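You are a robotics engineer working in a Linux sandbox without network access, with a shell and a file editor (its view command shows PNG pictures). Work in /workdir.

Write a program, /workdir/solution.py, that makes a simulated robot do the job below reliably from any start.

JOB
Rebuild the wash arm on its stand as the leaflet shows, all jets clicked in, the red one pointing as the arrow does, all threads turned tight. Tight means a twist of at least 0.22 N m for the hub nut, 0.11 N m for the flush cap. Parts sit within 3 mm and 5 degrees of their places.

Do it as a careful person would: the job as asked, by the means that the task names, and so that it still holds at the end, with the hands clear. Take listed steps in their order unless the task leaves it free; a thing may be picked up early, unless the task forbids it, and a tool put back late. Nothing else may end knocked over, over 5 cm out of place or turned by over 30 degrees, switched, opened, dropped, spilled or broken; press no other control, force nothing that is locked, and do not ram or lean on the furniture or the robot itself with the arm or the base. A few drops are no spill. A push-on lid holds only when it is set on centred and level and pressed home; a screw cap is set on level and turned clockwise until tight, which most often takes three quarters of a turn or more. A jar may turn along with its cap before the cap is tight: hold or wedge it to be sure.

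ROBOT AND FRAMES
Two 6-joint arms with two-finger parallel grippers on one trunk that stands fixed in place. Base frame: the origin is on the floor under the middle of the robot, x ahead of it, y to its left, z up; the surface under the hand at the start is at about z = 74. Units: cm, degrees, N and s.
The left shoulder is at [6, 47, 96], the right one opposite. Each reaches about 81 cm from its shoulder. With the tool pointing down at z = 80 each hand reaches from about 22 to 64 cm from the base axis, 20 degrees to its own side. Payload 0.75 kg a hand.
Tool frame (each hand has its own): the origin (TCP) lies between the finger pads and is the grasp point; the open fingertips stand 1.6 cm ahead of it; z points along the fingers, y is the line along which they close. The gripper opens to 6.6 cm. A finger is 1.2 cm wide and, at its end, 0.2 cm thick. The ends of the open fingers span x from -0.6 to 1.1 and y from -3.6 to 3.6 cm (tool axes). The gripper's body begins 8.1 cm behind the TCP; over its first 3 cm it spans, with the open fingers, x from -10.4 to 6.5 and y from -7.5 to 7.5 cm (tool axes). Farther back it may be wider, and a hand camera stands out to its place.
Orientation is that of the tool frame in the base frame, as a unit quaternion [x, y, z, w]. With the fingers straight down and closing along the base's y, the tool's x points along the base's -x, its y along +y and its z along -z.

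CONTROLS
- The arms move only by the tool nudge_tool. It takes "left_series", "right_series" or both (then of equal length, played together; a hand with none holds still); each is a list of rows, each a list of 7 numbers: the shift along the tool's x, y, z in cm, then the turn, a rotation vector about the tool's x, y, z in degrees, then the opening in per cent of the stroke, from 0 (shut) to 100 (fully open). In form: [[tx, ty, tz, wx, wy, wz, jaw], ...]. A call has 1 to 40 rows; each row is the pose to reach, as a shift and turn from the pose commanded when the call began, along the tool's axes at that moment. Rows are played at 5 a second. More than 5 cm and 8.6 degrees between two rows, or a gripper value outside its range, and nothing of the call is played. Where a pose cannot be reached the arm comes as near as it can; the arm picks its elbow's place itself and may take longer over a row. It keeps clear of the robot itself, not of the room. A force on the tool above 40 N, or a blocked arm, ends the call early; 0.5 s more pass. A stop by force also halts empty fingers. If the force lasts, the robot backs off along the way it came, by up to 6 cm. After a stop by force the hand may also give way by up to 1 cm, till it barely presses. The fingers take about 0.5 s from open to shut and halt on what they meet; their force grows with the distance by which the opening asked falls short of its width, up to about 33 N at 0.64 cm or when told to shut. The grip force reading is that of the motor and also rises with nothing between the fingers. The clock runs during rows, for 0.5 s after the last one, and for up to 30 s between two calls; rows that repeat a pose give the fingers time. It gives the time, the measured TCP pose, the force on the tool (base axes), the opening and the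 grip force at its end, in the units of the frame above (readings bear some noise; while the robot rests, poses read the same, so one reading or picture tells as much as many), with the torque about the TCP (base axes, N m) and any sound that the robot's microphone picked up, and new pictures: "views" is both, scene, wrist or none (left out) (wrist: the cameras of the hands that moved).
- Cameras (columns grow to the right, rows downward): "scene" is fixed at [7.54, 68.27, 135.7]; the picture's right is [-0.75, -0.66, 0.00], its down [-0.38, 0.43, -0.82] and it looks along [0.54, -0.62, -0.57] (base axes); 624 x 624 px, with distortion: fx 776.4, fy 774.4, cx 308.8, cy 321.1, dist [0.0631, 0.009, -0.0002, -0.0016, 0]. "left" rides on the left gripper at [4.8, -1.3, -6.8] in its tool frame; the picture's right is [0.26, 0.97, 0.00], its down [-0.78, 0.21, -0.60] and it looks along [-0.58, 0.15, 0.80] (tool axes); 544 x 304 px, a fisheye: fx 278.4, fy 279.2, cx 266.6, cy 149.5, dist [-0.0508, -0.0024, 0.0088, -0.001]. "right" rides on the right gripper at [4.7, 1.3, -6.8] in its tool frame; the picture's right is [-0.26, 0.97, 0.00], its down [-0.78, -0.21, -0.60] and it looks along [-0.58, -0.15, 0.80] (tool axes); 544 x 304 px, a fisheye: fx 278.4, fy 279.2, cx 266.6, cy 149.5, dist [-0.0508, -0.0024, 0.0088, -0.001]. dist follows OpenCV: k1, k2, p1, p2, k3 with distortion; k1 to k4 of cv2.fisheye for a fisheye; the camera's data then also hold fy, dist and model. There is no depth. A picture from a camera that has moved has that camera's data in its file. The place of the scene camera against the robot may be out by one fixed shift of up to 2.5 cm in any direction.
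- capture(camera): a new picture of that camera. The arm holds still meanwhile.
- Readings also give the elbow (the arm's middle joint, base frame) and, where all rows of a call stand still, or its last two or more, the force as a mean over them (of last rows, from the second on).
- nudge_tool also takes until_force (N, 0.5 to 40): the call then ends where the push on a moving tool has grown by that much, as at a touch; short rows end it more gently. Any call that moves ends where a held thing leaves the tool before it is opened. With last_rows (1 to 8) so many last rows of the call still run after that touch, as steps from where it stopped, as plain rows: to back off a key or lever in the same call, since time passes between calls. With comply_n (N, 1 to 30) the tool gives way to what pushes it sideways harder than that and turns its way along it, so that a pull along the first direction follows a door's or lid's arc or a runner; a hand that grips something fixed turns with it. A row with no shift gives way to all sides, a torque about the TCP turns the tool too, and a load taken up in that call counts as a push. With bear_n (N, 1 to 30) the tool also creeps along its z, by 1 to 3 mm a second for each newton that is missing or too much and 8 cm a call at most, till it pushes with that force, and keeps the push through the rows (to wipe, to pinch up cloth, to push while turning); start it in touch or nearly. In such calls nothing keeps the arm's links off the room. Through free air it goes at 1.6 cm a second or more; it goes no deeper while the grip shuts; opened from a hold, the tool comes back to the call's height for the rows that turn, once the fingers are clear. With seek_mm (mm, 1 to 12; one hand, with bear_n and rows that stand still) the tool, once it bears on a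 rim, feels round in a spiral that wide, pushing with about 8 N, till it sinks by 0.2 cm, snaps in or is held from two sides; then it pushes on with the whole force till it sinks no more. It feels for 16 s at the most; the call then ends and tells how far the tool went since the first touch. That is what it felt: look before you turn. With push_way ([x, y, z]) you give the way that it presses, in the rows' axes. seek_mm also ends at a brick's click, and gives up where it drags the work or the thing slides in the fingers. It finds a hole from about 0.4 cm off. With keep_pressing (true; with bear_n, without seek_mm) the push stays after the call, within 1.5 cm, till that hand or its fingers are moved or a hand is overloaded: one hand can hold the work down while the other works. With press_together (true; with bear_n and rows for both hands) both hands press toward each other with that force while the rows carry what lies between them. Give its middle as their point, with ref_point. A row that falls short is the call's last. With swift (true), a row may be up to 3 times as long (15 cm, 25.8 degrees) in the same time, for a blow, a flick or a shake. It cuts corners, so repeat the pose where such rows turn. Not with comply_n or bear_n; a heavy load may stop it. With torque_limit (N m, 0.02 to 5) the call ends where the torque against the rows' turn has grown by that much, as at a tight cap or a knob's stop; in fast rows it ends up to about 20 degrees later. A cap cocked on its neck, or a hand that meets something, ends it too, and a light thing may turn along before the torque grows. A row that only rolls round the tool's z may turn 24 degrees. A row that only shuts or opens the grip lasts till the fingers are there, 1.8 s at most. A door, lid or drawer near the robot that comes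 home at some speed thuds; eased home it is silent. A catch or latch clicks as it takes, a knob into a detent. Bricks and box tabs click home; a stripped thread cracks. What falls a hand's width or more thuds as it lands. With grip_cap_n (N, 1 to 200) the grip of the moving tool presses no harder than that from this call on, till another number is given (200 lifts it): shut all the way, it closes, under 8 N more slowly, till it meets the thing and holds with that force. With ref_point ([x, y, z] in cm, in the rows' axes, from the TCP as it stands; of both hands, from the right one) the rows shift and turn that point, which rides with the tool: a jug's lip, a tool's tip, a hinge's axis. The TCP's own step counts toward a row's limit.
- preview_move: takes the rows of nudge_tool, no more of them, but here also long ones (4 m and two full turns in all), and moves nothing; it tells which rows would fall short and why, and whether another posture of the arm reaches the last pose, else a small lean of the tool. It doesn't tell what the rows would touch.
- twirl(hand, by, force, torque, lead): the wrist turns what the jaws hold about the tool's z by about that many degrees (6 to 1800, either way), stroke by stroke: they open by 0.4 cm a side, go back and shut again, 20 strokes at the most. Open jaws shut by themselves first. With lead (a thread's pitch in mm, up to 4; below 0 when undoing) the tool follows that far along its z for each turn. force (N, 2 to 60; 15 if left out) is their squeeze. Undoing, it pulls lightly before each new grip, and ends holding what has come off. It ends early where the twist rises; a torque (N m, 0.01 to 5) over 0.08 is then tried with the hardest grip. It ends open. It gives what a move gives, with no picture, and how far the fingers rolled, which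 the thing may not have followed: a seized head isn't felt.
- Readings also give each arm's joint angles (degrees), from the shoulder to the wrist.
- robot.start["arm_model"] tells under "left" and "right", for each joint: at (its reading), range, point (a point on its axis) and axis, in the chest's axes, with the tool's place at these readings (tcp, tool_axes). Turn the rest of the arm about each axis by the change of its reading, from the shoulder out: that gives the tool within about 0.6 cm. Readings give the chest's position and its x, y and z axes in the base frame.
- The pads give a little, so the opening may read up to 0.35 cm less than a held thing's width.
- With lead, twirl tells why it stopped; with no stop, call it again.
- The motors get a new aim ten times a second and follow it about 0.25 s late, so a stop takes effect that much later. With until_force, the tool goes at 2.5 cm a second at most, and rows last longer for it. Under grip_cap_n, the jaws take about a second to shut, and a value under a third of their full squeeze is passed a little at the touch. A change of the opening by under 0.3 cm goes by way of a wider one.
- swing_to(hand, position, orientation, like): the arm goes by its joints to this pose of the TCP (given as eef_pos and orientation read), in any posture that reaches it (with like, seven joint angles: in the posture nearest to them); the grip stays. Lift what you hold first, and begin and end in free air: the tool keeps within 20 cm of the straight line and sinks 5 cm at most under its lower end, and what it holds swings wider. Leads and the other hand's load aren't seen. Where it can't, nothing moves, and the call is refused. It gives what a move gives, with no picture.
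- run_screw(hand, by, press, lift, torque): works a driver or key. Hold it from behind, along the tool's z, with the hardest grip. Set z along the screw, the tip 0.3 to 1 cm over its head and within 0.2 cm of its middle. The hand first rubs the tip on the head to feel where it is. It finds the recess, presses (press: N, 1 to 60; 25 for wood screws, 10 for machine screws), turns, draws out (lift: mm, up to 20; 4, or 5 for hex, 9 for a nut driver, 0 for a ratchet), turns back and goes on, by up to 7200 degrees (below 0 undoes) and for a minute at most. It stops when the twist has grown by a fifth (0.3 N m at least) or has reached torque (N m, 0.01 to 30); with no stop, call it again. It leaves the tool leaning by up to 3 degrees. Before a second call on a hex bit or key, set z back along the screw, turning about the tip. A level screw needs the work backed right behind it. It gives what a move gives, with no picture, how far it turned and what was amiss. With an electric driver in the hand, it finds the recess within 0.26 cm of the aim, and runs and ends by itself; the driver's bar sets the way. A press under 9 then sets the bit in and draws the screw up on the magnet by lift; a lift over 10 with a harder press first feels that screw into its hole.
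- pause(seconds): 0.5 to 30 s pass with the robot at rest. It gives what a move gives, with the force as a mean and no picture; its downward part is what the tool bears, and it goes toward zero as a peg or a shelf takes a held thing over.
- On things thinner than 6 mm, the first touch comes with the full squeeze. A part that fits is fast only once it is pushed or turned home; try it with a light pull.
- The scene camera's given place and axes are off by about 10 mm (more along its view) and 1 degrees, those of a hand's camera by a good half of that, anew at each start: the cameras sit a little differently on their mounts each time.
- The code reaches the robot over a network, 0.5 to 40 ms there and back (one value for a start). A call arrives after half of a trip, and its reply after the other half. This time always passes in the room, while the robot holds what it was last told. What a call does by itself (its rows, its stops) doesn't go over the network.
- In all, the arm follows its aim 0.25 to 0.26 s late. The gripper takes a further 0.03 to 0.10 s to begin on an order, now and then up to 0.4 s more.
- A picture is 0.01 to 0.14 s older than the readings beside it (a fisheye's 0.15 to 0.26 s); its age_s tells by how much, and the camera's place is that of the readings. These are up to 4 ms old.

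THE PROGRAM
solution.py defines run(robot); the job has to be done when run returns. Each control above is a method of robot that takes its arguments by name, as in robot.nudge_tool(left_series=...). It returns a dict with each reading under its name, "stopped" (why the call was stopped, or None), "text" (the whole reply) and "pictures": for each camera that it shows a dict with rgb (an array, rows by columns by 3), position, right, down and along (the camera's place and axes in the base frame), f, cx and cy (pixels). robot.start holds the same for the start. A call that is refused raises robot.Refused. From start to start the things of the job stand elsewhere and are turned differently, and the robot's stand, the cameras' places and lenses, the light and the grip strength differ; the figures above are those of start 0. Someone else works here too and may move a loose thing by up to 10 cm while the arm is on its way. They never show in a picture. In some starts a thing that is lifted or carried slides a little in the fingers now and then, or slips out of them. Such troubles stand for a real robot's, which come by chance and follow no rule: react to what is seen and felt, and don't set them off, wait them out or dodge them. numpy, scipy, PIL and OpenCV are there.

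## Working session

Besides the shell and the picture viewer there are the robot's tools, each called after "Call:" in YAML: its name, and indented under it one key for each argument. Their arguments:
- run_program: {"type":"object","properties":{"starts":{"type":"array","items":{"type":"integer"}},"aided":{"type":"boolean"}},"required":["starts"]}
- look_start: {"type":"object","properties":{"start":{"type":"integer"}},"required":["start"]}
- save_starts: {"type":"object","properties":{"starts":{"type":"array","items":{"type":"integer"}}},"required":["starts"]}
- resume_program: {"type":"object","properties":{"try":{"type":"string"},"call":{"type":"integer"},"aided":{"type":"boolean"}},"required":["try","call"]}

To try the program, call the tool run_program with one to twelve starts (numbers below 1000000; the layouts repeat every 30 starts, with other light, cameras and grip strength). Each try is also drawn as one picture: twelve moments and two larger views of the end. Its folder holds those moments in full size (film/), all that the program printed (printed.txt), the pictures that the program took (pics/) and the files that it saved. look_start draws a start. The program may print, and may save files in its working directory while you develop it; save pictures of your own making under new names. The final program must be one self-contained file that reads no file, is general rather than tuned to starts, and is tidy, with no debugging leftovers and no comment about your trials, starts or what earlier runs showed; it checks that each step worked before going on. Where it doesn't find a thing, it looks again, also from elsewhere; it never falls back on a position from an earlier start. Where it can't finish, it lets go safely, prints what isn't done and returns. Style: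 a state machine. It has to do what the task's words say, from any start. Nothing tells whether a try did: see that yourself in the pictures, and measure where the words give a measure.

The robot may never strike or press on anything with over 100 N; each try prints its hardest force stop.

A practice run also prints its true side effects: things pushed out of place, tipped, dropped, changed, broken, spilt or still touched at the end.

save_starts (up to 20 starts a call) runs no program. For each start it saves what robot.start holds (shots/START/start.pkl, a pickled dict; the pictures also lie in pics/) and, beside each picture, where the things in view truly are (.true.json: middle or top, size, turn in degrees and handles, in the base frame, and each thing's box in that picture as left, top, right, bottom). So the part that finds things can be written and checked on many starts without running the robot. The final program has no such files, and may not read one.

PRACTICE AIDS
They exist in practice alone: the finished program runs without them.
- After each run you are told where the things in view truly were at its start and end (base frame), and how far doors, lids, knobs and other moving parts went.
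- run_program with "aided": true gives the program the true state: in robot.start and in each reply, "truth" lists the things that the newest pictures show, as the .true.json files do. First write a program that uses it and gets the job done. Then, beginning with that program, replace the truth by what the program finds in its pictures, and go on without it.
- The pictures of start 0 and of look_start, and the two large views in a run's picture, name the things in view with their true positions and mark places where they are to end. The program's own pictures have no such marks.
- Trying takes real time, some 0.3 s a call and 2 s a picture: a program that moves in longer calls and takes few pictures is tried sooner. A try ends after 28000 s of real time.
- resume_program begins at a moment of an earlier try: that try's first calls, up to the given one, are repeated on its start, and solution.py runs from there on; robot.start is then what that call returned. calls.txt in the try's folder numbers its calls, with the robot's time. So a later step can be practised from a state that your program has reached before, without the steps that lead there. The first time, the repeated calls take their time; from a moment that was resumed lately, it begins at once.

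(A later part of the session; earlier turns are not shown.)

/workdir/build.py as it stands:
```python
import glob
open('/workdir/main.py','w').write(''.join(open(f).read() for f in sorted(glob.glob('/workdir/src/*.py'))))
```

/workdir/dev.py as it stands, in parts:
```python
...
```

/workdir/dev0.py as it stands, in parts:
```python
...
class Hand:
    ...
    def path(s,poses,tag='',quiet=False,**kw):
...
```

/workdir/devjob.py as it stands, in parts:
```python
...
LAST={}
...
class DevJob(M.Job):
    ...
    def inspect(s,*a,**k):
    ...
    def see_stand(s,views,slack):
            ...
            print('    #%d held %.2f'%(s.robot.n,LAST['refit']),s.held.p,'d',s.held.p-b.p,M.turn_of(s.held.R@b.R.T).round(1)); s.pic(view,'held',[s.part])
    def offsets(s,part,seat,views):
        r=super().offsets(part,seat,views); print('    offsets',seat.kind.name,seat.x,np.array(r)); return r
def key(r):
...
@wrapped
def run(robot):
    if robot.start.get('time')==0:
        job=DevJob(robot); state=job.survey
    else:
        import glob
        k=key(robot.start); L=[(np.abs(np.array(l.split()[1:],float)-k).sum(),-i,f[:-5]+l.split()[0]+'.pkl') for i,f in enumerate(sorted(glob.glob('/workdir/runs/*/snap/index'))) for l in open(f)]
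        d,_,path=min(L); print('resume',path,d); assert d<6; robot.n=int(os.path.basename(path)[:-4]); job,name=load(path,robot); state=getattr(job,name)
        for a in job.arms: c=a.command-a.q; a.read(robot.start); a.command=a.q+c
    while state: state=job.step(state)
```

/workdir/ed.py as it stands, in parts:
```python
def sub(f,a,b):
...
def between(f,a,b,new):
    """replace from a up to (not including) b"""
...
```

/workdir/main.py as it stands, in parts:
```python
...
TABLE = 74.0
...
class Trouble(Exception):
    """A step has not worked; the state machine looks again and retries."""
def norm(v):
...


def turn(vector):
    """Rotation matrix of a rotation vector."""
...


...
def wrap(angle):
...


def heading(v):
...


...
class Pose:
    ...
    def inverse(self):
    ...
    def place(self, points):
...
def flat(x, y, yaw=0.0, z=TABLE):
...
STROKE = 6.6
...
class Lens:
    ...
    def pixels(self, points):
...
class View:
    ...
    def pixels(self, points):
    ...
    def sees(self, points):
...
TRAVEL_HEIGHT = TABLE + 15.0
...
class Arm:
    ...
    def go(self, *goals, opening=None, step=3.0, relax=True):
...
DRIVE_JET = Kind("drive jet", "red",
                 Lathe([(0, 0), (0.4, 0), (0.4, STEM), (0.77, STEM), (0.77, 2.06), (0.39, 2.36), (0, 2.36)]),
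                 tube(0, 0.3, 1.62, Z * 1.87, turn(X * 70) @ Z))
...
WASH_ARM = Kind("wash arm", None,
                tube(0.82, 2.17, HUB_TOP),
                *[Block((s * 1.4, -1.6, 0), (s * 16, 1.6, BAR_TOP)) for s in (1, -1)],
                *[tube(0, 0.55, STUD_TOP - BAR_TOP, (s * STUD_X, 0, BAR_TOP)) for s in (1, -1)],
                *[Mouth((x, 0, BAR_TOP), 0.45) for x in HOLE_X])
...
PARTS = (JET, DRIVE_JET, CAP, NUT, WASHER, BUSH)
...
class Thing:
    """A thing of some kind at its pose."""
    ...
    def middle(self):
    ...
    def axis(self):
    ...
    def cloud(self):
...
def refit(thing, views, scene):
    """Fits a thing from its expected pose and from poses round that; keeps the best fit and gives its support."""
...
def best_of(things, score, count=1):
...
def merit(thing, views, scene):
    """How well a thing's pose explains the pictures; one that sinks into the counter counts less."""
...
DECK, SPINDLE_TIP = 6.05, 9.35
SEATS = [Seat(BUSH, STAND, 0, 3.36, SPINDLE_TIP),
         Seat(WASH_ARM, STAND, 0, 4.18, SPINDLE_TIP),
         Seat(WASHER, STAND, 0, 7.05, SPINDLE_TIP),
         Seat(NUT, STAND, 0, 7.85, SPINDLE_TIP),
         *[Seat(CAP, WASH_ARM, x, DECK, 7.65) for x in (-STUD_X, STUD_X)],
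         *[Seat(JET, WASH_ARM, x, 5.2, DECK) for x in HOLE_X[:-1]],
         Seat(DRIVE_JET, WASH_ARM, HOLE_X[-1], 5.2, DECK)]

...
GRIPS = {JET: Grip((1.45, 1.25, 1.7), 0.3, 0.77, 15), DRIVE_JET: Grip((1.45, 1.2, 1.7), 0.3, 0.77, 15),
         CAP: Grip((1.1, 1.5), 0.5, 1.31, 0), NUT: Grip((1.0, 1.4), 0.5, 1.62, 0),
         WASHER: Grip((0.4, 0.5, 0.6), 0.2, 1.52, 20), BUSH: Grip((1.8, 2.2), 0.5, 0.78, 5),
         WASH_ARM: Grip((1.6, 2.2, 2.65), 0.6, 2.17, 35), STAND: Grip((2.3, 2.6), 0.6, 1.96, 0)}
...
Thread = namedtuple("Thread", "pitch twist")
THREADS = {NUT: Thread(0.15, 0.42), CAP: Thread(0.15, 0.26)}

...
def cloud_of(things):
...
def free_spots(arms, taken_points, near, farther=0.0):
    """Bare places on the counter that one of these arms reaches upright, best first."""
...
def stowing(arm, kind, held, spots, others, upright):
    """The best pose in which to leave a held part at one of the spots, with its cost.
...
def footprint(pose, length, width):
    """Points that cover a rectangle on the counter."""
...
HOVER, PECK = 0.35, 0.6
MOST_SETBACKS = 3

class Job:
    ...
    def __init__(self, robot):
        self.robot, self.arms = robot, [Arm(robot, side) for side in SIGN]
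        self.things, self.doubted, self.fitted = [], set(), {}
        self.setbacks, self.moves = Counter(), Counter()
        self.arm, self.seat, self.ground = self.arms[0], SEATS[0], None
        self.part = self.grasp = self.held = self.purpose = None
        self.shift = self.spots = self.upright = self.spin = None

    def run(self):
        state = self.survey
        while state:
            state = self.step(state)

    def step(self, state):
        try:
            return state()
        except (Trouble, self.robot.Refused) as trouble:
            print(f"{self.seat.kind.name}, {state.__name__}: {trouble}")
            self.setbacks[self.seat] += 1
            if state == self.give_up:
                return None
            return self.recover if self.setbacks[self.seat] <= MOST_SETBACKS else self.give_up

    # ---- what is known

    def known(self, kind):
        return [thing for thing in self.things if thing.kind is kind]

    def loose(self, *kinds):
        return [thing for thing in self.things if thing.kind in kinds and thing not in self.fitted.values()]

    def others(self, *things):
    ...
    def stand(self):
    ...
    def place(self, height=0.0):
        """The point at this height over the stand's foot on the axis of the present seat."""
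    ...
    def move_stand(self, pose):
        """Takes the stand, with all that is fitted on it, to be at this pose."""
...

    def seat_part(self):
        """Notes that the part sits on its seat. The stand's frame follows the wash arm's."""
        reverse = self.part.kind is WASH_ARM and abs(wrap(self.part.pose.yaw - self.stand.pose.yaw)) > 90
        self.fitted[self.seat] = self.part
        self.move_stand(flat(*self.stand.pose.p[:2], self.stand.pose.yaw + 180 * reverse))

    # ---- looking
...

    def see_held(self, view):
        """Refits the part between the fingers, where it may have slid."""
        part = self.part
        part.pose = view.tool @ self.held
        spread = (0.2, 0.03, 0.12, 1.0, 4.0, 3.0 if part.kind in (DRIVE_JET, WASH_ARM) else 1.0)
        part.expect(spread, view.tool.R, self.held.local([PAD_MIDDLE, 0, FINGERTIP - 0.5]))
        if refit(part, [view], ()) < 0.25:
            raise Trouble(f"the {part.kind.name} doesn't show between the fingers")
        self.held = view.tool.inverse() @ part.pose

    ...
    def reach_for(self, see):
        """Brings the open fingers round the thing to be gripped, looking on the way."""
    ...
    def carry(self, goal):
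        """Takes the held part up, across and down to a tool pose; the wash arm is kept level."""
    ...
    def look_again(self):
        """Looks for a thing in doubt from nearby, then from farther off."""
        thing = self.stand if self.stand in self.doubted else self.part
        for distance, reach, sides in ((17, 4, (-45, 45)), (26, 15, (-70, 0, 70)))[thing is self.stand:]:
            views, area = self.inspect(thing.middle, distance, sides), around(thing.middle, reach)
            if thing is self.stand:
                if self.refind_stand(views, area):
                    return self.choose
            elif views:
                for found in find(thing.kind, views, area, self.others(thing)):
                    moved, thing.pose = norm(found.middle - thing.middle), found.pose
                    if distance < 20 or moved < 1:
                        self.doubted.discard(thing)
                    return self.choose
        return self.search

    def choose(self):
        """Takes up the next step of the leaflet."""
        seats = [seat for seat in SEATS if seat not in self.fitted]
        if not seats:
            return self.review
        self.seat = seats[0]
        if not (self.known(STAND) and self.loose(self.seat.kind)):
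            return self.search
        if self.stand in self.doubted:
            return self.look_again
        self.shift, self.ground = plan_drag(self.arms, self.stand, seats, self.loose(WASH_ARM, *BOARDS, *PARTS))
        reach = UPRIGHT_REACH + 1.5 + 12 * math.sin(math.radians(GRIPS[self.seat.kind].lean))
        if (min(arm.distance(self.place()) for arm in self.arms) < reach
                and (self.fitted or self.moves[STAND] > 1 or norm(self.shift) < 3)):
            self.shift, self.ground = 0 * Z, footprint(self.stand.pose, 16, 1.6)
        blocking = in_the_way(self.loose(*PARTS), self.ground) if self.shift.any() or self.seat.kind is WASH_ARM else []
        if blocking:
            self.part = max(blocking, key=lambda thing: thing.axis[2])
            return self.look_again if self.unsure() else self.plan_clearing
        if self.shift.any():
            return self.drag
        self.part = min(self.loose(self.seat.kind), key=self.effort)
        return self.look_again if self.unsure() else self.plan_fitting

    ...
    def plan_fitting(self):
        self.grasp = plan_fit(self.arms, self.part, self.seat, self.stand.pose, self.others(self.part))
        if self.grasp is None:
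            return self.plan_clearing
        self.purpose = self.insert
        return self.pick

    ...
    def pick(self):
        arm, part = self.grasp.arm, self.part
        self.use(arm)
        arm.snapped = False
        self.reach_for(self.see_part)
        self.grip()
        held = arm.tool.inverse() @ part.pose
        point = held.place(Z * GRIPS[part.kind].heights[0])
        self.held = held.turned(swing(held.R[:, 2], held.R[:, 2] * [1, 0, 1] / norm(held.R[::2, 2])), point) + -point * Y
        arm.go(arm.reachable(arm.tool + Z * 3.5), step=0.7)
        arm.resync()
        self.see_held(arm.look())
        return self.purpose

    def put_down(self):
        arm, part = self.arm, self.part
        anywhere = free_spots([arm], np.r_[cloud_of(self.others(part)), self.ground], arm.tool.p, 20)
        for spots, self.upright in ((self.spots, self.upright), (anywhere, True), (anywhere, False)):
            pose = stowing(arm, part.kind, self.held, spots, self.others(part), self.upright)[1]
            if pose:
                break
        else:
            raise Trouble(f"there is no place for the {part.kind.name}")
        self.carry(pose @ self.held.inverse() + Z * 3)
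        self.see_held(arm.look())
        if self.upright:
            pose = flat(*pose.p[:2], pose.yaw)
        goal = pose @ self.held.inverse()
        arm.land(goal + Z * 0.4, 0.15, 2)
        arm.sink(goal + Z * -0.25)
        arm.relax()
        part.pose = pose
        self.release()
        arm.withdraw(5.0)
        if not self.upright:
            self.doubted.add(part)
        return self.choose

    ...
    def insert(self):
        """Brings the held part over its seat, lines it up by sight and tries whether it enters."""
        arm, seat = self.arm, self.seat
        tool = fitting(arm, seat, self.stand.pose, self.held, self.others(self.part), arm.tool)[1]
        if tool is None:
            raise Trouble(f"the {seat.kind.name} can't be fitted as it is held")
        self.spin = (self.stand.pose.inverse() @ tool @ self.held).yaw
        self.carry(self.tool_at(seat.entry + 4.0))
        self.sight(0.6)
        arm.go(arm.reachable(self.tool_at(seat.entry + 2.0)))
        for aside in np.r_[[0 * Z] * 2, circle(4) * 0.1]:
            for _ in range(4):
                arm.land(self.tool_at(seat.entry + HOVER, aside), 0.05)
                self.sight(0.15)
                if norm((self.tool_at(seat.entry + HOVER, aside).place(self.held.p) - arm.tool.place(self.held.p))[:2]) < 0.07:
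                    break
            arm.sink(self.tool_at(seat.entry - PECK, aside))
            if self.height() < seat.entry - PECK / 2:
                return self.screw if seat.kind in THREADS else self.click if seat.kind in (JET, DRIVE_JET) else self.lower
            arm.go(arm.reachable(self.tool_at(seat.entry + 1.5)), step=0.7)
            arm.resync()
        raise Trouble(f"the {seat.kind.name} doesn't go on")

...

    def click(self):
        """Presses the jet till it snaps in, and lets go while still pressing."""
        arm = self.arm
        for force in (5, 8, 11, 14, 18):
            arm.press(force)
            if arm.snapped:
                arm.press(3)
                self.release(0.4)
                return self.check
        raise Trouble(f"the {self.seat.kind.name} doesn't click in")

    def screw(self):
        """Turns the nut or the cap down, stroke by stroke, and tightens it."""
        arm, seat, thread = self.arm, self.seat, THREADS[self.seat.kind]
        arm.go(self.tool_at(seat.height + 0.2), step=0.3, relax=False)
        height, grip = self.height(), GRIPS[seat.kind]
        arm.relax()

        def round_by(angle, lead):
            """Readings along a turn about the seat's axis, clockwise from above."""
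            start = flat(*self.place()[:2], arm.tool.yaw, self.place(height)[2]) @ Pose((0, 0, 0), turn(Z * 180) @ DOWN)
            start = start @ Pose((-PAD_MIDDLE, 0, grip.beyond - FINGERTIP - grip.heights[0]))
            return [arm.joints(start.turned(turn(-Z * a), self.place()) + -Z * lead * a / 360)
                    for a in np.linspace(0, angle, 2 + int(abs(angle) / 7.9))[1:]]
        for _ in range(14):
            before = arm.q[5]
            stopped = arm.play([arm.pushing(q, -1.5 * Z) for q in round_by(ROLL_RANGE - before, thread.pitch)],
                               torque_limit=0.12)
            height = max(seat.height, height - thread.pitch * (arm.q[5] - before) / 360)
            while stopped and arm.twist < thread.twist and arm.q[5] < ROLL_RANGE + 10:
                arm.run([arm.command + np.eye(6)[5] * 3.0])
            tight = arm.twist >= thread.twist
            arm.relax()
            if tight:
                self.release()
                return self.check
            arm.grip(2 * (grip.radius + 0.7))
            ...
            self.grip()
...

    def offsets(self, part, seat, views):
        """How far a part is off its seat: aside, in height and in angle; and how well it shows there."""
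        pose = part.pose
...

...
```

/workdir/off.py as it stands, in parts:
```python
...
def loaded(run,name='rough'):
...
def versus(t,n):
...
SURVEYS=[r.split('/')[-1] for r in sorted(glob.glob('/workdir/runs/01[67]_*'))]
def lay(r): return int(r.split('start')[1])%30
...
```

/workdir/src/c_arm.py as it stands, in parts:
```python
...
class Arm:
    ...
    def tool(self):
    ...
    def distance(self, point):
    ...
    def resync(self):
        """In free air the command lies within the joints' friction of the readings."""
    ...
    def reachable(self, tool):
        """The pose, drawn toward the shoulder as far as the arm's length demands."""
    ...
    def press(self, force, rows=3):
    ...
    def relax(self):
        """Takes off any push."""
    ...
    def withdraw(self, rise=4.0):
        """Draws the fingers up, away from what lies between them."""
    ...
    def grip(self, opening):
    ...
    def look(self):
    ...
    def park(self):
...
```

View /workdir/runs/025_start36/film.png

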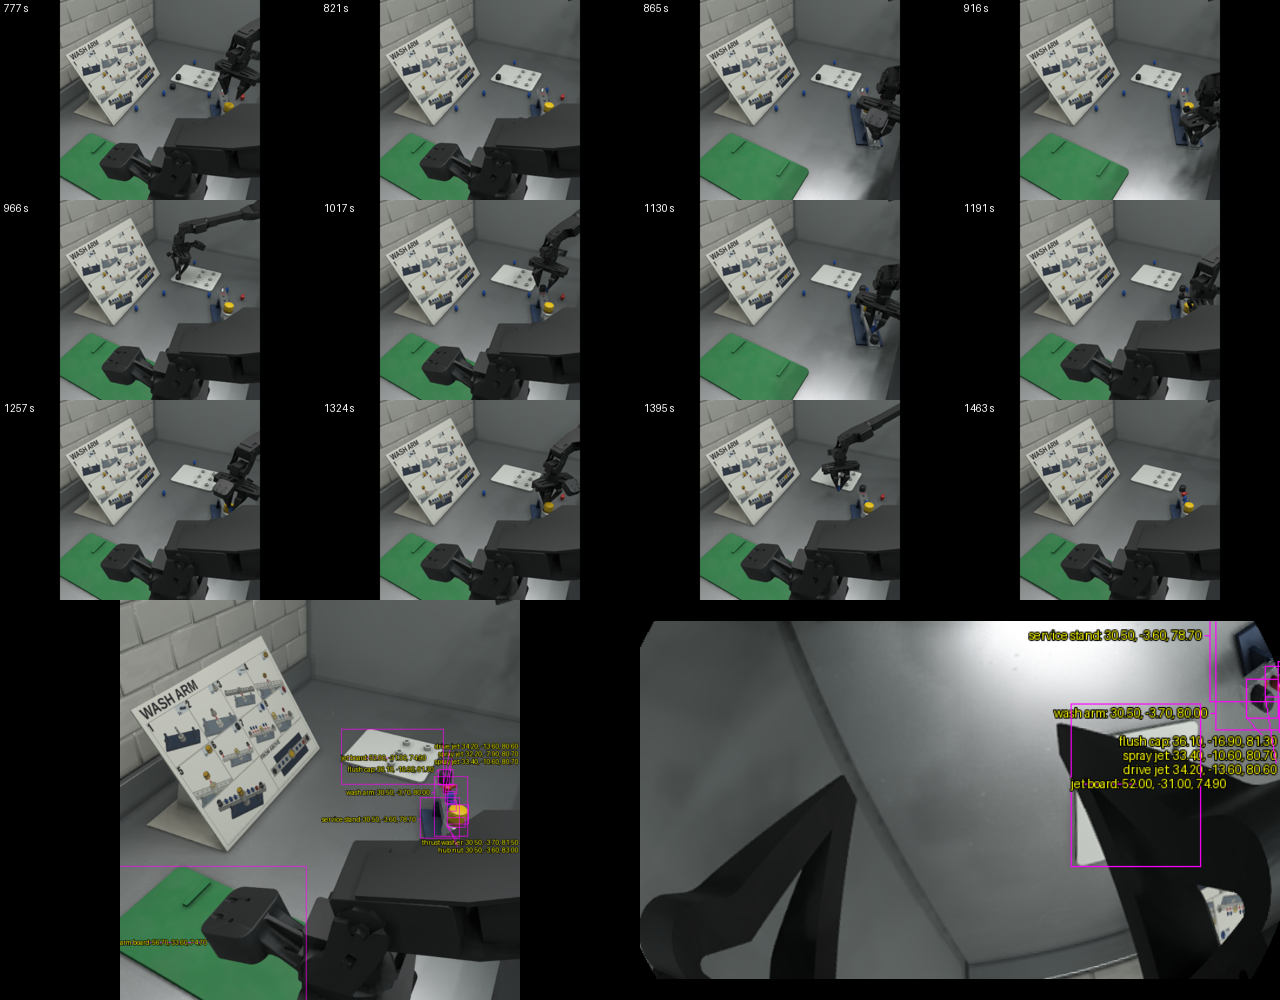

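```bash
cd /workdir; cat > /tmp/e2.py <<'E'
import sys; sys.path.insert(0,'/workdir')
from ed import *
sub('g','x, 5.2, DECK) for','x, 5.3, DECK) for')
sub('g','HOLE_X[-1], 5.2, DECK)','HOLE_X[-1], 5.3, DECK)')
sub('g','CAP: Thread(0.15, 0.26)','CAP: Thread(0.15, 0.28)')
sub('h','MOST_SETBACKS = 3','MOST_SETBACKS = 6')
sub('h','self.part = self.grasp = self.held = self.purpose = None','self.part = self.grasp = self.held = self.origin = self.purpose = None')
between('h','''    def run(self):
        state''','''    # ---- what is known''','''    def run(self):
        state = self.survey
        while state:
            state = self.step(state)
        undone = [seat.kind.name for seat in SEATS if seat not in self.fitted]
        print("Not done: " + ", ".join(undone) if undone else "The wash arm is rebuilt.")

    def step(self, state):
        try:
            return state()
        except (Trouble, self.robot.Refused, np.linalg.LinAlgError) as trouble:
            print(f"{self.seat.kind.name}, {state.__name__}: {trouble}")
            self.setbacks.update([self.seat, self.part])
            return self.recover if self.setbacks[self.seat] <= MOST_SETBACKS + 3 else None

''')
sub('h','''    def see_held(self, view):''','''    def see_on_seat(self, part, seat, views, heights):
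        """Fits a part from these heights over its seat. Gives its pose in the seat's frame, if it shows there."""
        frame, tries = self.stand.pose @ flat(seat.x, 0, 0, seat.height), []
        for height in heights:
            guess = Thing(part.kind, frame + Z * height, (0.1, 0.1, 0.4, 1.5, 1.5, 1.0 if part.kind is WASH_ARM else 6.0))
            refit(guess, views, self.others(part))
            tries.append(guess)
        best = best_of(tries, lambda guess: merit(guess, views, self.others(part)))[0]
        return frame.inverse() @ best.pose if best.score > 0.35 else None

    def see_held(self, view):''')
sub('h','''    def seat_part(self):
        """Notes that the part sits on its seat. The stand's frame follows the wash arm's."""
        reverse = self.part.kind is WASH_ARM and abs(wrap(self.part.pose.yaw - self.stand.pose.yaw)) > 90
        self.fitted[self.seat] = self.part
        self.move_stand(flat(*self.stand.pose.p[:2], self.stand.pose.yaw + 180 * reverse))
''','''    def at_seat(self):
        """Whether the part was last known to be on its seat's axis."""
        return norm((self.part.pose.p - self.place())[:2]) < 0.5 and self.part.pose.p[2] > TABLE + 3
''')
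sub('h','''        self.seat = seats[0]
''','''        self.seat = seats[0]
        if self.setbacks[self.seat] > MOST_SETBACKS:
            return self.finish
''')
sub('h','''            elif views:
                for found''','''            elif views:
                if self.near_seat(views):
                    self.doubted.discard(thing)
                    return self.choose
                for found''')
sub('h','''    def choose(self):''','''    def near_seat(self, views):
        """Whether a part that was lost near its seat shows on it, at whatever height."""
        part, seat = self.part, self.seat
        if part.kind is not seat.kind or norm((part.pose.p - self.place())[:2]) > 3:
            return False
        off = self.see_on_seat(part, seat, views, np.arange(0, seat.entry - seat.height, 1.0))
        if off:
            part.pose = self.stand.pose @ flat(seat.x, 0, 0, seat.height) @ off
        return off is not None

    def choose(self):''')
sub('h','''        self.reach_for(self.see_part)
        self.grip()
        held''','''        self.reach_for(self.see_part)
        self.grip()
        self.origin, held''')
sub('h','self.origin, held = arm.tool.inverse() @ part.pose','self.origin, held = part.pose, arm.tool.inverse() @ part.pose')
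sub('h','''        arm.go(arm.reachable(arm.tool + Z * 3.5), step=0.7)
''','''        if part.kind in THREADS and self.at_seat():
            self.spin = (self.stand.pose.inverse() @ part.pose).yaw
            return self.screw
        arm.go(arm.reachable(arm.tool + Z * 3.5), step=0.7)
''')
between('h','''    def put_down(self):''','''        self.carry(pose @''','''    def resting_place(self):
        """Where to leave the held part: at a planned spot, at any free one, or where it was taken from."""
        arm, part = self.arm, self.part
        if part.kind is not WASH_ARM:
            ground = footprint(self.stand.pose, 24, 13) if self.stand in self.doubted else self.ground
            anywhere = free_spots([arm], np.r_[cloud_of(self.others(part)), ground], arm.tool.p, 20)
            for spots, upright in ((self.spots, self.upright), (anywhere, True), (anywhere, False)):
                pose = stowing(arm, part.kind, self.held, spots, self.others(part), upright)[1]
                if pose:
                    return pose, upright
        return self.origin, False

    def put_down(self):
        arm, part = self.arm, self.part
        pose, upright = self.resting_place()
''')
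sub('h','''        if self.upright:
            pose = flat(*pose.p[:2], pose.yaw)
        goal''','''        goal''')
sub('h','''        if not self.upright:
            self.doubted.add(part)
        return self.choose''','''        if not upright:
            self.doubted.add(part)
        return self.choose''')
sub('h','''        self.purpose = self.insert
''','''        self.purpose, self.spots, self.upright = self.insert, [], True
''')
sub('h','''        self.spin = (self.stand.pose.inverse() @ tool @ self.held).yaw
''','''        self.spin = (self.stand.pose.inverse() @ tool @ self.held).yaw
        if seat.kind is WASH_ARM and abs(self.spin) > 90:
            self.move_stand(self.stand.pose @ flat(0, 0, 180, 0))
            self.spin = 0.0
''')
between('h','''    def click(self):''','''    def screw(self):''','''    def click(self):
        """Presses the jet till it snaps in, and lets go while still pressing."""
        arm = self.arm
        for force in (5, 8, 11, 14, 18):
            arm.press(force)
            if arm.snapped:
                arm.press(4)
                arm.grip(2 * (GRIPS[self.part.kind].radius + 0.4))
                if arm.snapped:
                    self.held = None
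                    return self.check
                self.grip()
        raise Trouble(f"the {self.seat.kind.name} doesn't click in")

''')
sub('h','''        height, grip = self.height(), GRIPS[seat.kind]
        arm.relax()
''','''        height, grip = self.height(), GRIPS[seat.kind]
        self.part.pose, self.held = arm.tool @ self.held, None
        arm.relax()
''')
sub('h','arm.run([arm.command + np.eye(6)[5] * 3.0])','arm.run([arm.command + np.eye(6)[5] * np.clip(0.5 + 7 * (thread.twist - arm.twist), 1.0, 3.0)])')
between('h','''    def offsets(self''','''def run(robot)''','''    def sits(self, part, seat, views):
        """Whether the views show a part at home on its seat; where they show it off, its pose is noted."""
        off = self.see_on_seat(part, seat, views, [0.0])
        if off is None:
            self.doubted.add(part)
            return False
        part.pose = self.stand.pose @ flat(seat.x, 0, 0, seat.height) @ off
        askew = abs(off.yaw) if part.kind in (WASH_ARM, DRIVE_JET) else 0.0
        return norm(off.p[:2]) < 0.3 and off.p[2] < 0.32 and max(off.tilt, askew) < 3.5

    def check(self):
        """Draws the hand back and looks whether the part sits."""
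        arm, part, seat = self.arm, self.part, self.seat
        arm.withdraw(5.0)
        part.pose = self.stand.pose @ flat(seat.x, 0, 0, seat.height)
        views = [arm.look()]
        self.see_stand(views, 0.4)
        if not self.sits(part, seat, views):
            views = self.inspect(part.middle, 15)
            self.see_stand(views, 0.4)
            if not self.sits(part, seat, views):
                raise Trouble(f"the {part.kind.name} doesn't sit")
        self.doubted.discard(part)
        self.fitted[seat] = part
        self.move_stand(flat(*self.stand.pose.p[:2], self.stand.pose.yaw))
        return self.choose

    # ---- states: ending and setbacks

    def review(self):
        """Looks along the wash arm once more, whether its caps and jets are all still in place."""
        if self.stand in self.doubted:
            return self.look_again
        for side in (-1, 1):
            views = self.inspect(self.stand.pose.place([9.5 * side, 0, DECK]), 17, (-50, 0, 50))
            for self.seat, self.part in list(self.fitted.items()):
                if self.seat.x * side > 0:
                    self.see_stand(views, 0.3)
                    if not self.sits(self.part, self.seat, views):
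                        del self.fitted[self.seat]
                        raise Trouble(f"the {self.part.kind.name} no longer sits")
        return self.finish

    def finish(self):
        for arm in self.arms:
            arm.park()

    def recover(self):
        """Gets the hand clear. A part that is still held is set down; one that isn't is looked for."""
        arm = self.arm
        arm.relax()
        if self.held is not None:
            self.part.pose = arm.tool @ self.held
            if arm.width > 0.8:
                arm.go(arm.reachable(arm.tool + Z * max(0.0, TRAVEL_HEIGHT - arm.tool.p[2])), step=0.7)
                arm.resync()
                return self.put_down
            self.part.pose.p[2] = min(self.part.pose.p[2], TABLE + (self.seat.height if self.at_seat() else 0))
        self.held = None
        arm.grip(min(STROKE, max(arm.opening, arm.width + 1.0)))
        arm.withdraw(5.0)
        if self.part in self.loose(WASH_ARM, *PARTS):
            self.doubted.add(self.part)
        return self.choose if self.things else self.survey


''')
sub('h','''        if not seats:
            return self.review
''','''        if not seats:
            return self.review if self.setbacks[self.seat] <= MOST_SETBACKS else self.finish
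''')
sub('devjob.py','''    def offsets(s,part,seat,views):
        r=super().offsets(part,seat,views); print('    offsets',seat.kind.name,seat.x,np.array(r)); return r''','''    def see_on_seat(s,part,seat,views,h):
        r=super().see_on_seat(part,seat,views,h); print('    #%d on seat'%s.robot.n,seat.kind.name,seat.x,'%.2f'%LAST['merit'],r and r.p,r and 'tilt %.1f yaw %.1f'%(r.tilt,r.yaw)); return r''')
E
python3 /tmp/e2.py; python3 build.py; cat t9.py
```

```text
# offline: plan the first steps from stored surveys
from off import *
import time
def job(r):
    A,V,T=loaded(r,'fine'); n=lay(r); J=M.Job.__new__(M.Job); J.__init__(Fake(logof(r)[0][2])); J.arms=list(A.values()); J.things=T; out=['== %d'%n]
    for k in range(60):
        t=time.time()
        try:
            st=J.choose()
            if st==J.review or st==J.search: break
            if st==J.drag:
                J.moves[M.STAND]+=1; J.part=J.fitted.get(M.SEATS[1],J.stand); g,sh=M.plan_haul(J.arms,J.stand,J.part,J.shift,J.others(J.part))
                out.append('drag %s %s'%(sh[:2],g and (g.arm.side[0],int(g.lean),int(g.cost))))
                if g is None: break
                J.move_stand(J.stand.pose+sh); continue
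            st=st()
            if st==J.plan_clearing: st=st()
            g=J.grasp; s='%s:%s%d c%d'%(J.part.kind.name.split()[0][:2]+J.part.kind.name.split()[1][0],g.arm.side[0],g.lean,g.cost)
            if J.purpose==J.insert:
                tool=M.fitting(g.arm,J.seat,J.stand.pose,g.held,J.others(J.part),g.tool)[1]; J.part.pose=tool@g.held; J.seat_part()
            else:
                J.part.pose=M.stowing(g.arm,J.part.kind,g.held,J.spots,J.others(J.part),J.upright)[1]; s+='>'+('up' if J.upright else 'side')
            out.append(s+(' %.0fs'%(time.time()-t))*(time.time()-t>3))
        except M.Trouble as e: out.append(str(e)); break
    return ' | '.join(out)
pool(job,SURVEYS)
```

```bash
cd /workdir; export OMP_NUM_THREADS=1 OPENBLAS_NUM_THREADS=1; python3 - <<'E'
from ed import *
sub('t9.py',"J.part.pose=tool@g.held; J.seat_part()","""J.part.pose=tool@g.held; J.fitted[J.seat]=J.part
                J.move_stand(J.stand.pose@M.flat(0,0,180*(J.part.kind is M.WASH_ARM and abs(M.wrap(J.part.pose.yaw-J.stand.pose.yaw))>90),0))""")
sub('t9.py',"s='%s:%s%d c%d'%(","s='%s'%('L' if J.part.pose.tilt>30 else '')+'%s:%s%d c%d'%(")
E
time python3 t9.py
```

```text
== 1 | spj:l0 c1>up | drag [-20.  -8.] ('l', -20, 6) | beb:l0 c2 3s | waa:l0 c2 | thw:l0 c4 4s | hun:l-30 c30>up | hun:r0 c1 | flc:r0 c1 | Lflc:r-90 c4>side 4s | Lflc:r-90 c1>side 7s | Lflc:r40 c14>up 5s | flc:r0 c1 | spj:r0 c0 | spj:r0 c0 | spj:l0 c0 | Lspj:r-90 c3>side 7s | Lspj:r45 c22>up 5s | spj:r0 c0 3s | Lspj:r-40 c12>up 4s | spj:l0 c0 | drj:r0 c1
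== 7 | drag [-17.   4.] ('r', 0, 1) | beb:l0 c2 3s | waa:l-25 c26 | thw:l0 c7 5s | hun:l0 c1 | flc:r0 c2 | flc:r35 c14>up | flc:l0 c1 | spj:r0 c1 | spj:r0 c0 | spj:r0 c0 | spj:r10 c5 | Lspj:r-75 c12>side 4s | Lspj:r-50 c13>up | spj:l0 c0 | drj:r-25 c12>up | drj:l0 c2
== 8 | drag [-8.  4.] ('r', 0, 1) | beb:l0 c7 | waa:l-25 c15 | thw:l5 c7 | hun:l0 c1 | flc:r0 c1 | flc:r0 c3>up | flc:l0 c1 | spj:r0 c0 | spj:r0 c0 | spj:r0 c0 | spj:r10 c7 | Lspj:r-90 c4>side | Lspj:r-50 c13>up | spj:l0 c0 | drj:r0 c1
== 9 | drag [-10.   8.] ('r', 0, 1) | beb:l10 c8>up | beb:r0 c2 6s | waa:l0 c2 | thw:l-35 c25>up 3s | thw:r0 c4 5s | hun:l0 c1 | flc:r0 c1 | flc:r0 c1 | spj:r0 c0 | spj:r0 c0 | spj:r10 c5 | spj:r0 c0 | Lspj:r-90 c6>side 5s | Lspj:r42 c17>up 3s | spj:r0 c0 3s | drj:r10 c19
== 12 | drag [-9. -7.] ('r', 5, 3) | beb:l5 c3 | waa:l-35 c19 | thw:l10 c13 4s | hun:l0 c1>up 4s | hun:r0 c1 | flc:r10 c7>up 5s | flc:r0 c1 | Lflc:r105 c8>side | Lflc:r90 c1>side 4s | Lflc:r90 c1>side 4s | Lflc:r90 c1>side 4s | Lflc:r90 c1>side 4s | Lflc:r90 c1>side 5s | there is no way to fit the flush cap from where it is
== 13 | spj:l10 c3>up 3s | spj:r0 c0>up 4s | spj:r0 c0>up 4s | drag [-25.  -5.] ('l', -20, 9) | beb:l5 c29 | waa:l-35 c28 | thw:l0 c9 4s | hun:l0 c1 | flc:r15 c5>up 9s | flc:l0 c2 | flc:r0 c3 | spj:r5 c1 | spj:r0 c0 | spj:r0 c0 | spj:r0 c1 | spj:r15 c7 | Ldrj:r120 c15>side | Ldrj:r42 c19>up 3s | drj:r0 c1
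== 16 | flc:r0 c1>up 4s | drj:l0 c4>up 7s | drag [-29.   4.] ('r', -25, 10) | beb:l-40 c19>up | beb:r0 c2 4s | waa:l0 c3 | Lthw:l5 c15 | hun:l10 c5>up | hun:l0 c1 | flc:r5 c2>up 5s | flc:l0 c1 | flc:r0 c1 | spj:r0 c0 | spj:r0 c0 | spj:r0 c0 | spj:r10 c15 | Lspj:r-90 c7>side 3s | Lspj:r-90 c1>side 5s | Lspj:r-90 c1>side 6s | Lspj:r-90 c1>side 6s | Lspj:r-90 c1>side 6s | Lspj:r-90 c1>side 7s | there is no way to fit the spray jet from where it is
== 17 | drag [-21.  -1.] ('r', -15, 5) | beb:r30 c17>up | beb:r0 c2 4s | waa:l0 c2 | thw:l0 c6 5s | hun:l30 c14>up | hun:r0 c1 | flc:r5 c2>up 5s | flc:l0 c1 | flc:r25 c11>up 3s | flc:r0 c1 | spj:r5 c5 | spj:r0 c2 | spj:r0 c11 6s | spj:r5 c12 | Lspj:r-42 c17>up 4s | spj:r0 c0 | drj:r0 c4
== 19 | drag [-25.   7.] ('r', -20, 8) | beb:l0 c2 3s | waa:l0 c8 | thw:l0 c5 4s | hun:l-45 c49>up | hun:l0 c1 | flc:r0 c3 | flc:r-45 c15>up | flc:l0 c1 | spj:r0 c0 | spj:r0 c0 | spj:r10 c6 | Lspj:r-90 c2>side 4s | Lspj:r-50 c13>up | spj:r0 c0
== 22 | spj:r0 c0>up 3s | drag [-23.   7.] ('r', -15, 6) | beb:l25 c11>up | beb:r0 c2 | waa:l-25 c12 | thw:l0 c6 5s | hun:l25 c13>up 10s | hun:l0 c1 | flc:r0 c1 | flc:r-30 c20>up | flc:l0 c1 | spj:r0 c1 | spj:r0 c0 | spj:r0 c0 | spj:l0 c0 5s | spj:r0 c0 | Ldrj:r90 c10>side 6s | Ldrj:r90 c12>side 6s | Ldrj:r90 c12>side 6s | Ldrj:r90 c12>side 6s | Ldrj:r90 c12>side 6s | Ldrj:r90 c12>side 6s | there is no way to fit the drive jet from where it is
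== 23 | spj:r0 c0>up 5s | drag [-5. -9.] ('r', 0, 1) | beb:l0 c2>up 4s | beb:r0 c2 3s | waa:l15 c9 | thw:l10 c12 4s | hun:l0 c1>up 5s | hun:r0 c1 | flc:r0 c2 | flc:r10 c4>up 3s | flc:r0 c1 | spj:r0 c0 | spj:r0 c0 | spj:r0 c0 | spj:r0 c0 | Lspj:r90 c9>side | Lspj:r45 c17>up 4s | spj:r0 c0 | drj:r0 c2
== 28 | spj:r0 c0>up | flc:l0 c1>up 3s | drag [-24.   5.] ('r', -30, 10) | beb:l0 c2 4s | waa:l0 c6 | thw:l0 c12 | hun:l0 c1 | flc:l0 c1 | flc:r0 c1 | spj:r5 c1 | spj:r0 c0 | spj:r0 c0 | spj:r0 c0 | Lspj:r-50 c21>up | spj:r0 c0 | the drive jet can't be gripped where it is
real	4m49.163s
user	9m11.970s
sys	0m0.535s
```

```bash
cd /workdir; export OMP_NUM_THREADS=1 OPENBLAS_NUM_THREADS=1; cat off.py | head -40; cat > t14.py <<'E'
from off import *
np.set_printoptions(precision=2,suppress=True,linewidth=200)
for r in SURVEYS:
    A,V,T=loaded(r,'fine')
    for t in T:
        if t.kind in M.PARTS and t.pose.tilt>3: print(lay(r),t.kind.name,t.middle,'tilt %.0f head %.0f'%(t.pose.tilt,M.heading(t.axis)),'nozzle',t.pose.R@(M.turn(M.X*70)@M.Z) if t.kind is M.DRIVE_JET else '', 'low %.2f'%t.cloud[:,2].min(),'r %.0f'%min(a.distance(t.middle) for a in A.values()))
E
python3 t14.py
```

```text
"""dev only: offline access to logged runs"""
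import pickle, glob, numpy as np, cv2
from tools import save, grid, truth
import main as M
np.set_printoptions(precision=2,suppress=True,linewidth=200)
class Fake:
    def __init__(s,start): s.start=start
def logof(run):
    return pickle.load(open(glob.glob(f'/workdir/runs/{run}')[-1]+'/log.pkl','rb'))
def views(run):
    L=logof(run); R=Fake(L[0][2]); A={s:M.Arm(R,s) for s in M.SIGN}; V=[]
    for name,k,r in L:
        if name=='capture':
            a=A[k['camera']]; v=M.View(a,r['pictures'][a.side]); V.append(v)
        elif 'left_eef_pos' in r:
            for a in A.values(): a.read(r)
    return A,V
def loaded(run,name='rough'):
    A,V=views(run); C=pickle.load(open(glob.glob(f'/workdir/runs/{run}')[-1]+f'/{name}.pkl','rb'))
    for s,a in A.items(): a.errors,a.expected,a.sureness=C[s]
    for v in V: v.refresh()
    T=[M.Thing(KINDS[k],M.Pose(p,R),M.LEVEL if k in('stand','arm board','jet board') else M.LOOSE) for k,p,R in C.get('things',[])]
    return A,V,T
KINDS={k.name:k for k in (M.JET,M.DRIVE_JET,M.CAP,M.NUT,M.WASHER,M.BUSH,M.WASH_ARM,M.STAND,M.ARM_BOARD,M.JET_BOARD)}
TN={'stand':'service stand'}
def store(run,name,A,T):
    C={s:(a.errors,a.expected,a.sureness) for s,a in A.items()}; C['things']=[(t.kind.name,t.pose.p,t.pose.R) for t in T]
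    pickle.dump(C,open(glob.glob(f'/workdir/runs/{run}')[-1]+f'/{name}.pkl','wb'))
def versus(t,n):
    L=[x for x in truth(n) if x['name']==TN.get(t.kind.name,t.kind.name)]
    if not L: return None,None
    x=min(L,key=lambda x:np.linalg.norm(x['centre']-t.middle)); return t.middle-x['centre'],x
def drawn(v,T,s=2,gam=.8):
    im=cv2.resize((255*(v.rgb/255.)**gam).astype(np.uint8),None,fx=s,fy=s,interpolation=cv2.INTER_CUBIC)
    for t in T:
        for e in M.traces(t,[v],T):
            for a,w in zip(e.pixels,e.weights): cv2.circle(im,tuple(np.round(((a+.5)*s-.5)*8).astype(int)),7,(255,0,255) if w==1 else (0,255,255),-1,cv2.LINE_AA,3)
    return im
def crop(v,T,t,half=40,size=320):
    s=max(2,int(round(size/2/half))); im=drawn(v,T,s); m=v.pixels(t.middle if hasattr(t,'middle') else t); im=cv2.copyMakeBorder(im,*[half*s]*4,cv2.BORDER_CONSTANT); x,y=np.clip(m*s,0,[544*s,304*s]).astype(int)
1 hub nut [71.36 39.62 75.38] tilt 17 head 93 nozzle  low 73.99 r 66
1 flush cap [ 55.13 -41.82  75.07] tilt 95 head -93 nozzle  low 73.72 r 49
1 spray jet [ 45.15 -17.59  74.61] tilt 90 head -99 nozzle  low 73.84 r 49
1 spray jet [ 61.34 -40.82  74.79] tilt 58 head 89 nozzle  low 73.73 r 56
7 spray jet [ 37.54 -26.88  74.55] tilt 90 head 11 nozzle  low 73.78 r 37
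8 thrust washer [40.03 33.33 74.62] tilt 16 head -180 nozzle  low 73.84 r 37
8 spray jet [ 54.02 -19.29  74.59] tilt 90 head 94 nozzle  low 73.82 r 55
8 bearing bush [46.78 38.89 75.73] tilt 19 head 91 nozzle  low 73.84 r 42
9 spray jet [ 51.57 -54.36  74.62] tilt 91 head 86 nozzle  low 73.86 r 46
12 thrust washer [42.32 27.7  74.94] tilt 27 head 179 nozzle  low 73.94 r 41
12 flush cap [ 64.05 -37.25  75.23] tilt 93 head -7 nozzle  low 73.90 r 59
13 drive jet [ 57.37 -42.54  74.95] tilt 168 head -134 nozzle [-0.57 -0.81 -0.14] low 73.88 r 52
13 bearing bush [39.04 34.09 75.88] tilt 30 head -177 nozzle  low 73.84 r 35
16 thrust washer [50.77 20.74 75.03] tilt 31 head -89 nozzle  low 73.94 r 52
16 spray jet [ 56.37 -44.14  74.58] tilt 92 head 77 nozzle  low 73.79 r 50
17 spray jet [ 42.61 -30.88  74.72] tilt 72 head -104 nozzle  low 73.81 r 40
17 drive jet [ 61.36 -35.59  76.17] tilt 4 head 115 nozzle [-0.61 -0.7   0.37] low 74.80 r 57
19 flush cap [ 68.49 -33.97  75.35] tilt 23 head 4 nozzle  low 73.89 r 64
19 spray jet [ 57.99 -50.35  74.79] tilt 91 head 98 nozzle  low 74.02 r 52
22 hub nut [66.01 33.32 75.41] tilt 22 head 92 nozzle  low 73.92 r 62
22 drive jet [ 44.58 -21.89  74.63] tilt 89 head -45 nozzle [ 0.86  0.37 -0.34] low 73.81 r 46
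23 spray jet [ 54.07 -46.32  74.61] tilt 89 head -44 nozzle  low 73.84 r 48
28 thrust washer [45.14 37.36 74.77] tilt 21 head 94 nozzle  low 73.88 r 40
28 spray jet [ 46.9  -30.77  75.41] tilt 89 head -8 nozzle  low 74.65 r 44
28 drive jet [ 67.54 -38.21  74.54] tilt 91 head 116 nozzle [ 0.67  0.71 -0.21] low 73.76 r 62
```

```bash
cd /workdir; export OMP_NUM_THREADS=1 OPENBLAS_NUM_THREADS=1; cat > t15.py <<'E'
from off import *
ims=[]
for r in SURVEYS:
    if lay(r) not in (1,12): continue
    A,V,T=loaded(r,'fine')
    for t in T:
        if t.kind is M.CAP and t.pose.tilt>60:
            W=sorted([v for v in V if v.sees(t.middle[None])[0]],key=lambda v:-abs((v.eye.p-t.middle)@t.axis)/M.norm(v.eye.p-t.middle)**1.5)[:5]
            print(lay(r),versus(t,int(r[-2:]))[1],t.axis)
            for v in W:
                m=v.pixels(t.middle).astype(int); im=np.pad(v.rgb,((30,30),(30,30),(0,0)))[m[1]+6:m[1]+54,m[0]+6:m[0]+54]
                ims.append(cv2.resize((255*(im/255.)**.5).astype(np.uint8),(288,288),interpolation=cv2.INTER_CUBIC)); print('  cos %.2f'%((v.eye.p-t.middle)@t.axis/M.norm(v.eye.p-t.middle)),end='')
            ims+=[ims[-1]*0]*(5-len(W))
cv2.imwrite('v/a.png',np.vstack([np.hstack(ims[i:i+5]) for i in range(0,len(ims),5)])[...,::-1])
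E
python3 t15.py
```

```text
Traceback (most recent call last):
  File "/workdir/t15.py", line 9, in <module>
    print(lay(r),versus(t,int(r[-2:]))[1],t.axis)
                 ~~~~~~^^^^^^^^^^^^^^^
  File "/workdir/off.py", line 30, in versus
    L=[x for x in truth(n) if x['name']==TN.get(t.kind.name,t.kind.name)]
                  ~~~~~^^^
  File "/workdir/tools.py", line 8, in truth
    for t in json.load(open(f'/workdir/shots/{n}/pics/000_{c}.true.json'))['things']:
                       ~~~~^^^^^^^^^^^^^^^^^^^^^^^^^^^^^^^^^^^^^^^^^^^^^^
FileNotFoundError: [Errno 2] No such file or directory: '/workdir/shots/31/pics/000_scene.true.json'
```

View /workdir/v/a.png

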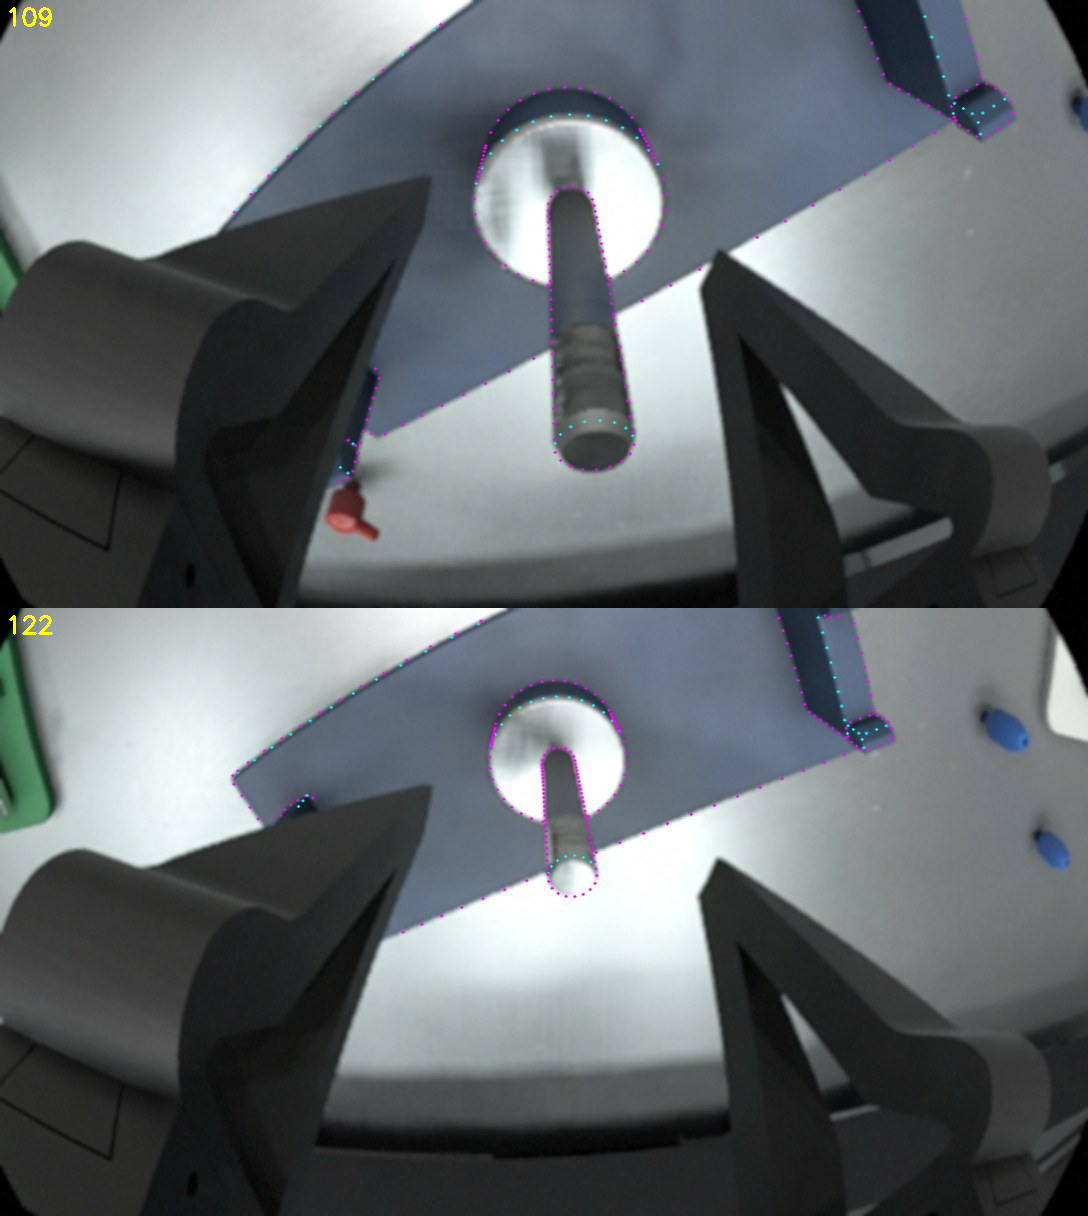

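```bash
cd /workdir; export OMP_NUM_THREADS=1 OPENBLAS_NUM_THREADS=1; sed -i 's/versus(t,int(r\[-2:\]))/versus(t,lay(r))/' t15.py; python3 t15.py
```

```text
1 {'name': 'flush cap', 'centre': [54.5, -42.0, 75.3], 'size': [2.7, 2.6, 2.3], 'yaw': -4.0, 'tilt': 90, 'foot_top_z': [74.0, 76.6], 'box': [503, 426, 523, 445]} [-0.05 -1.   -0.09]
  cos -0.41  cos -0.42  cos -0.37  cos -0.31  cos -0.2712 {'name': 'flush cap', 'centre': [64.4, -37.1, 75.3], 'size': [2.7, 2.6, 2.3], 'yaw': 84.0, 'tilt': 90, 'foot_top_z': [73.6, 77.0], 'box': [430, 155, 447, 174]} [ 0.99 -0.12 -0.05]
  cos -0.80  cos -0.84  cos -0.51  cos -0.47  cos -0.40
```

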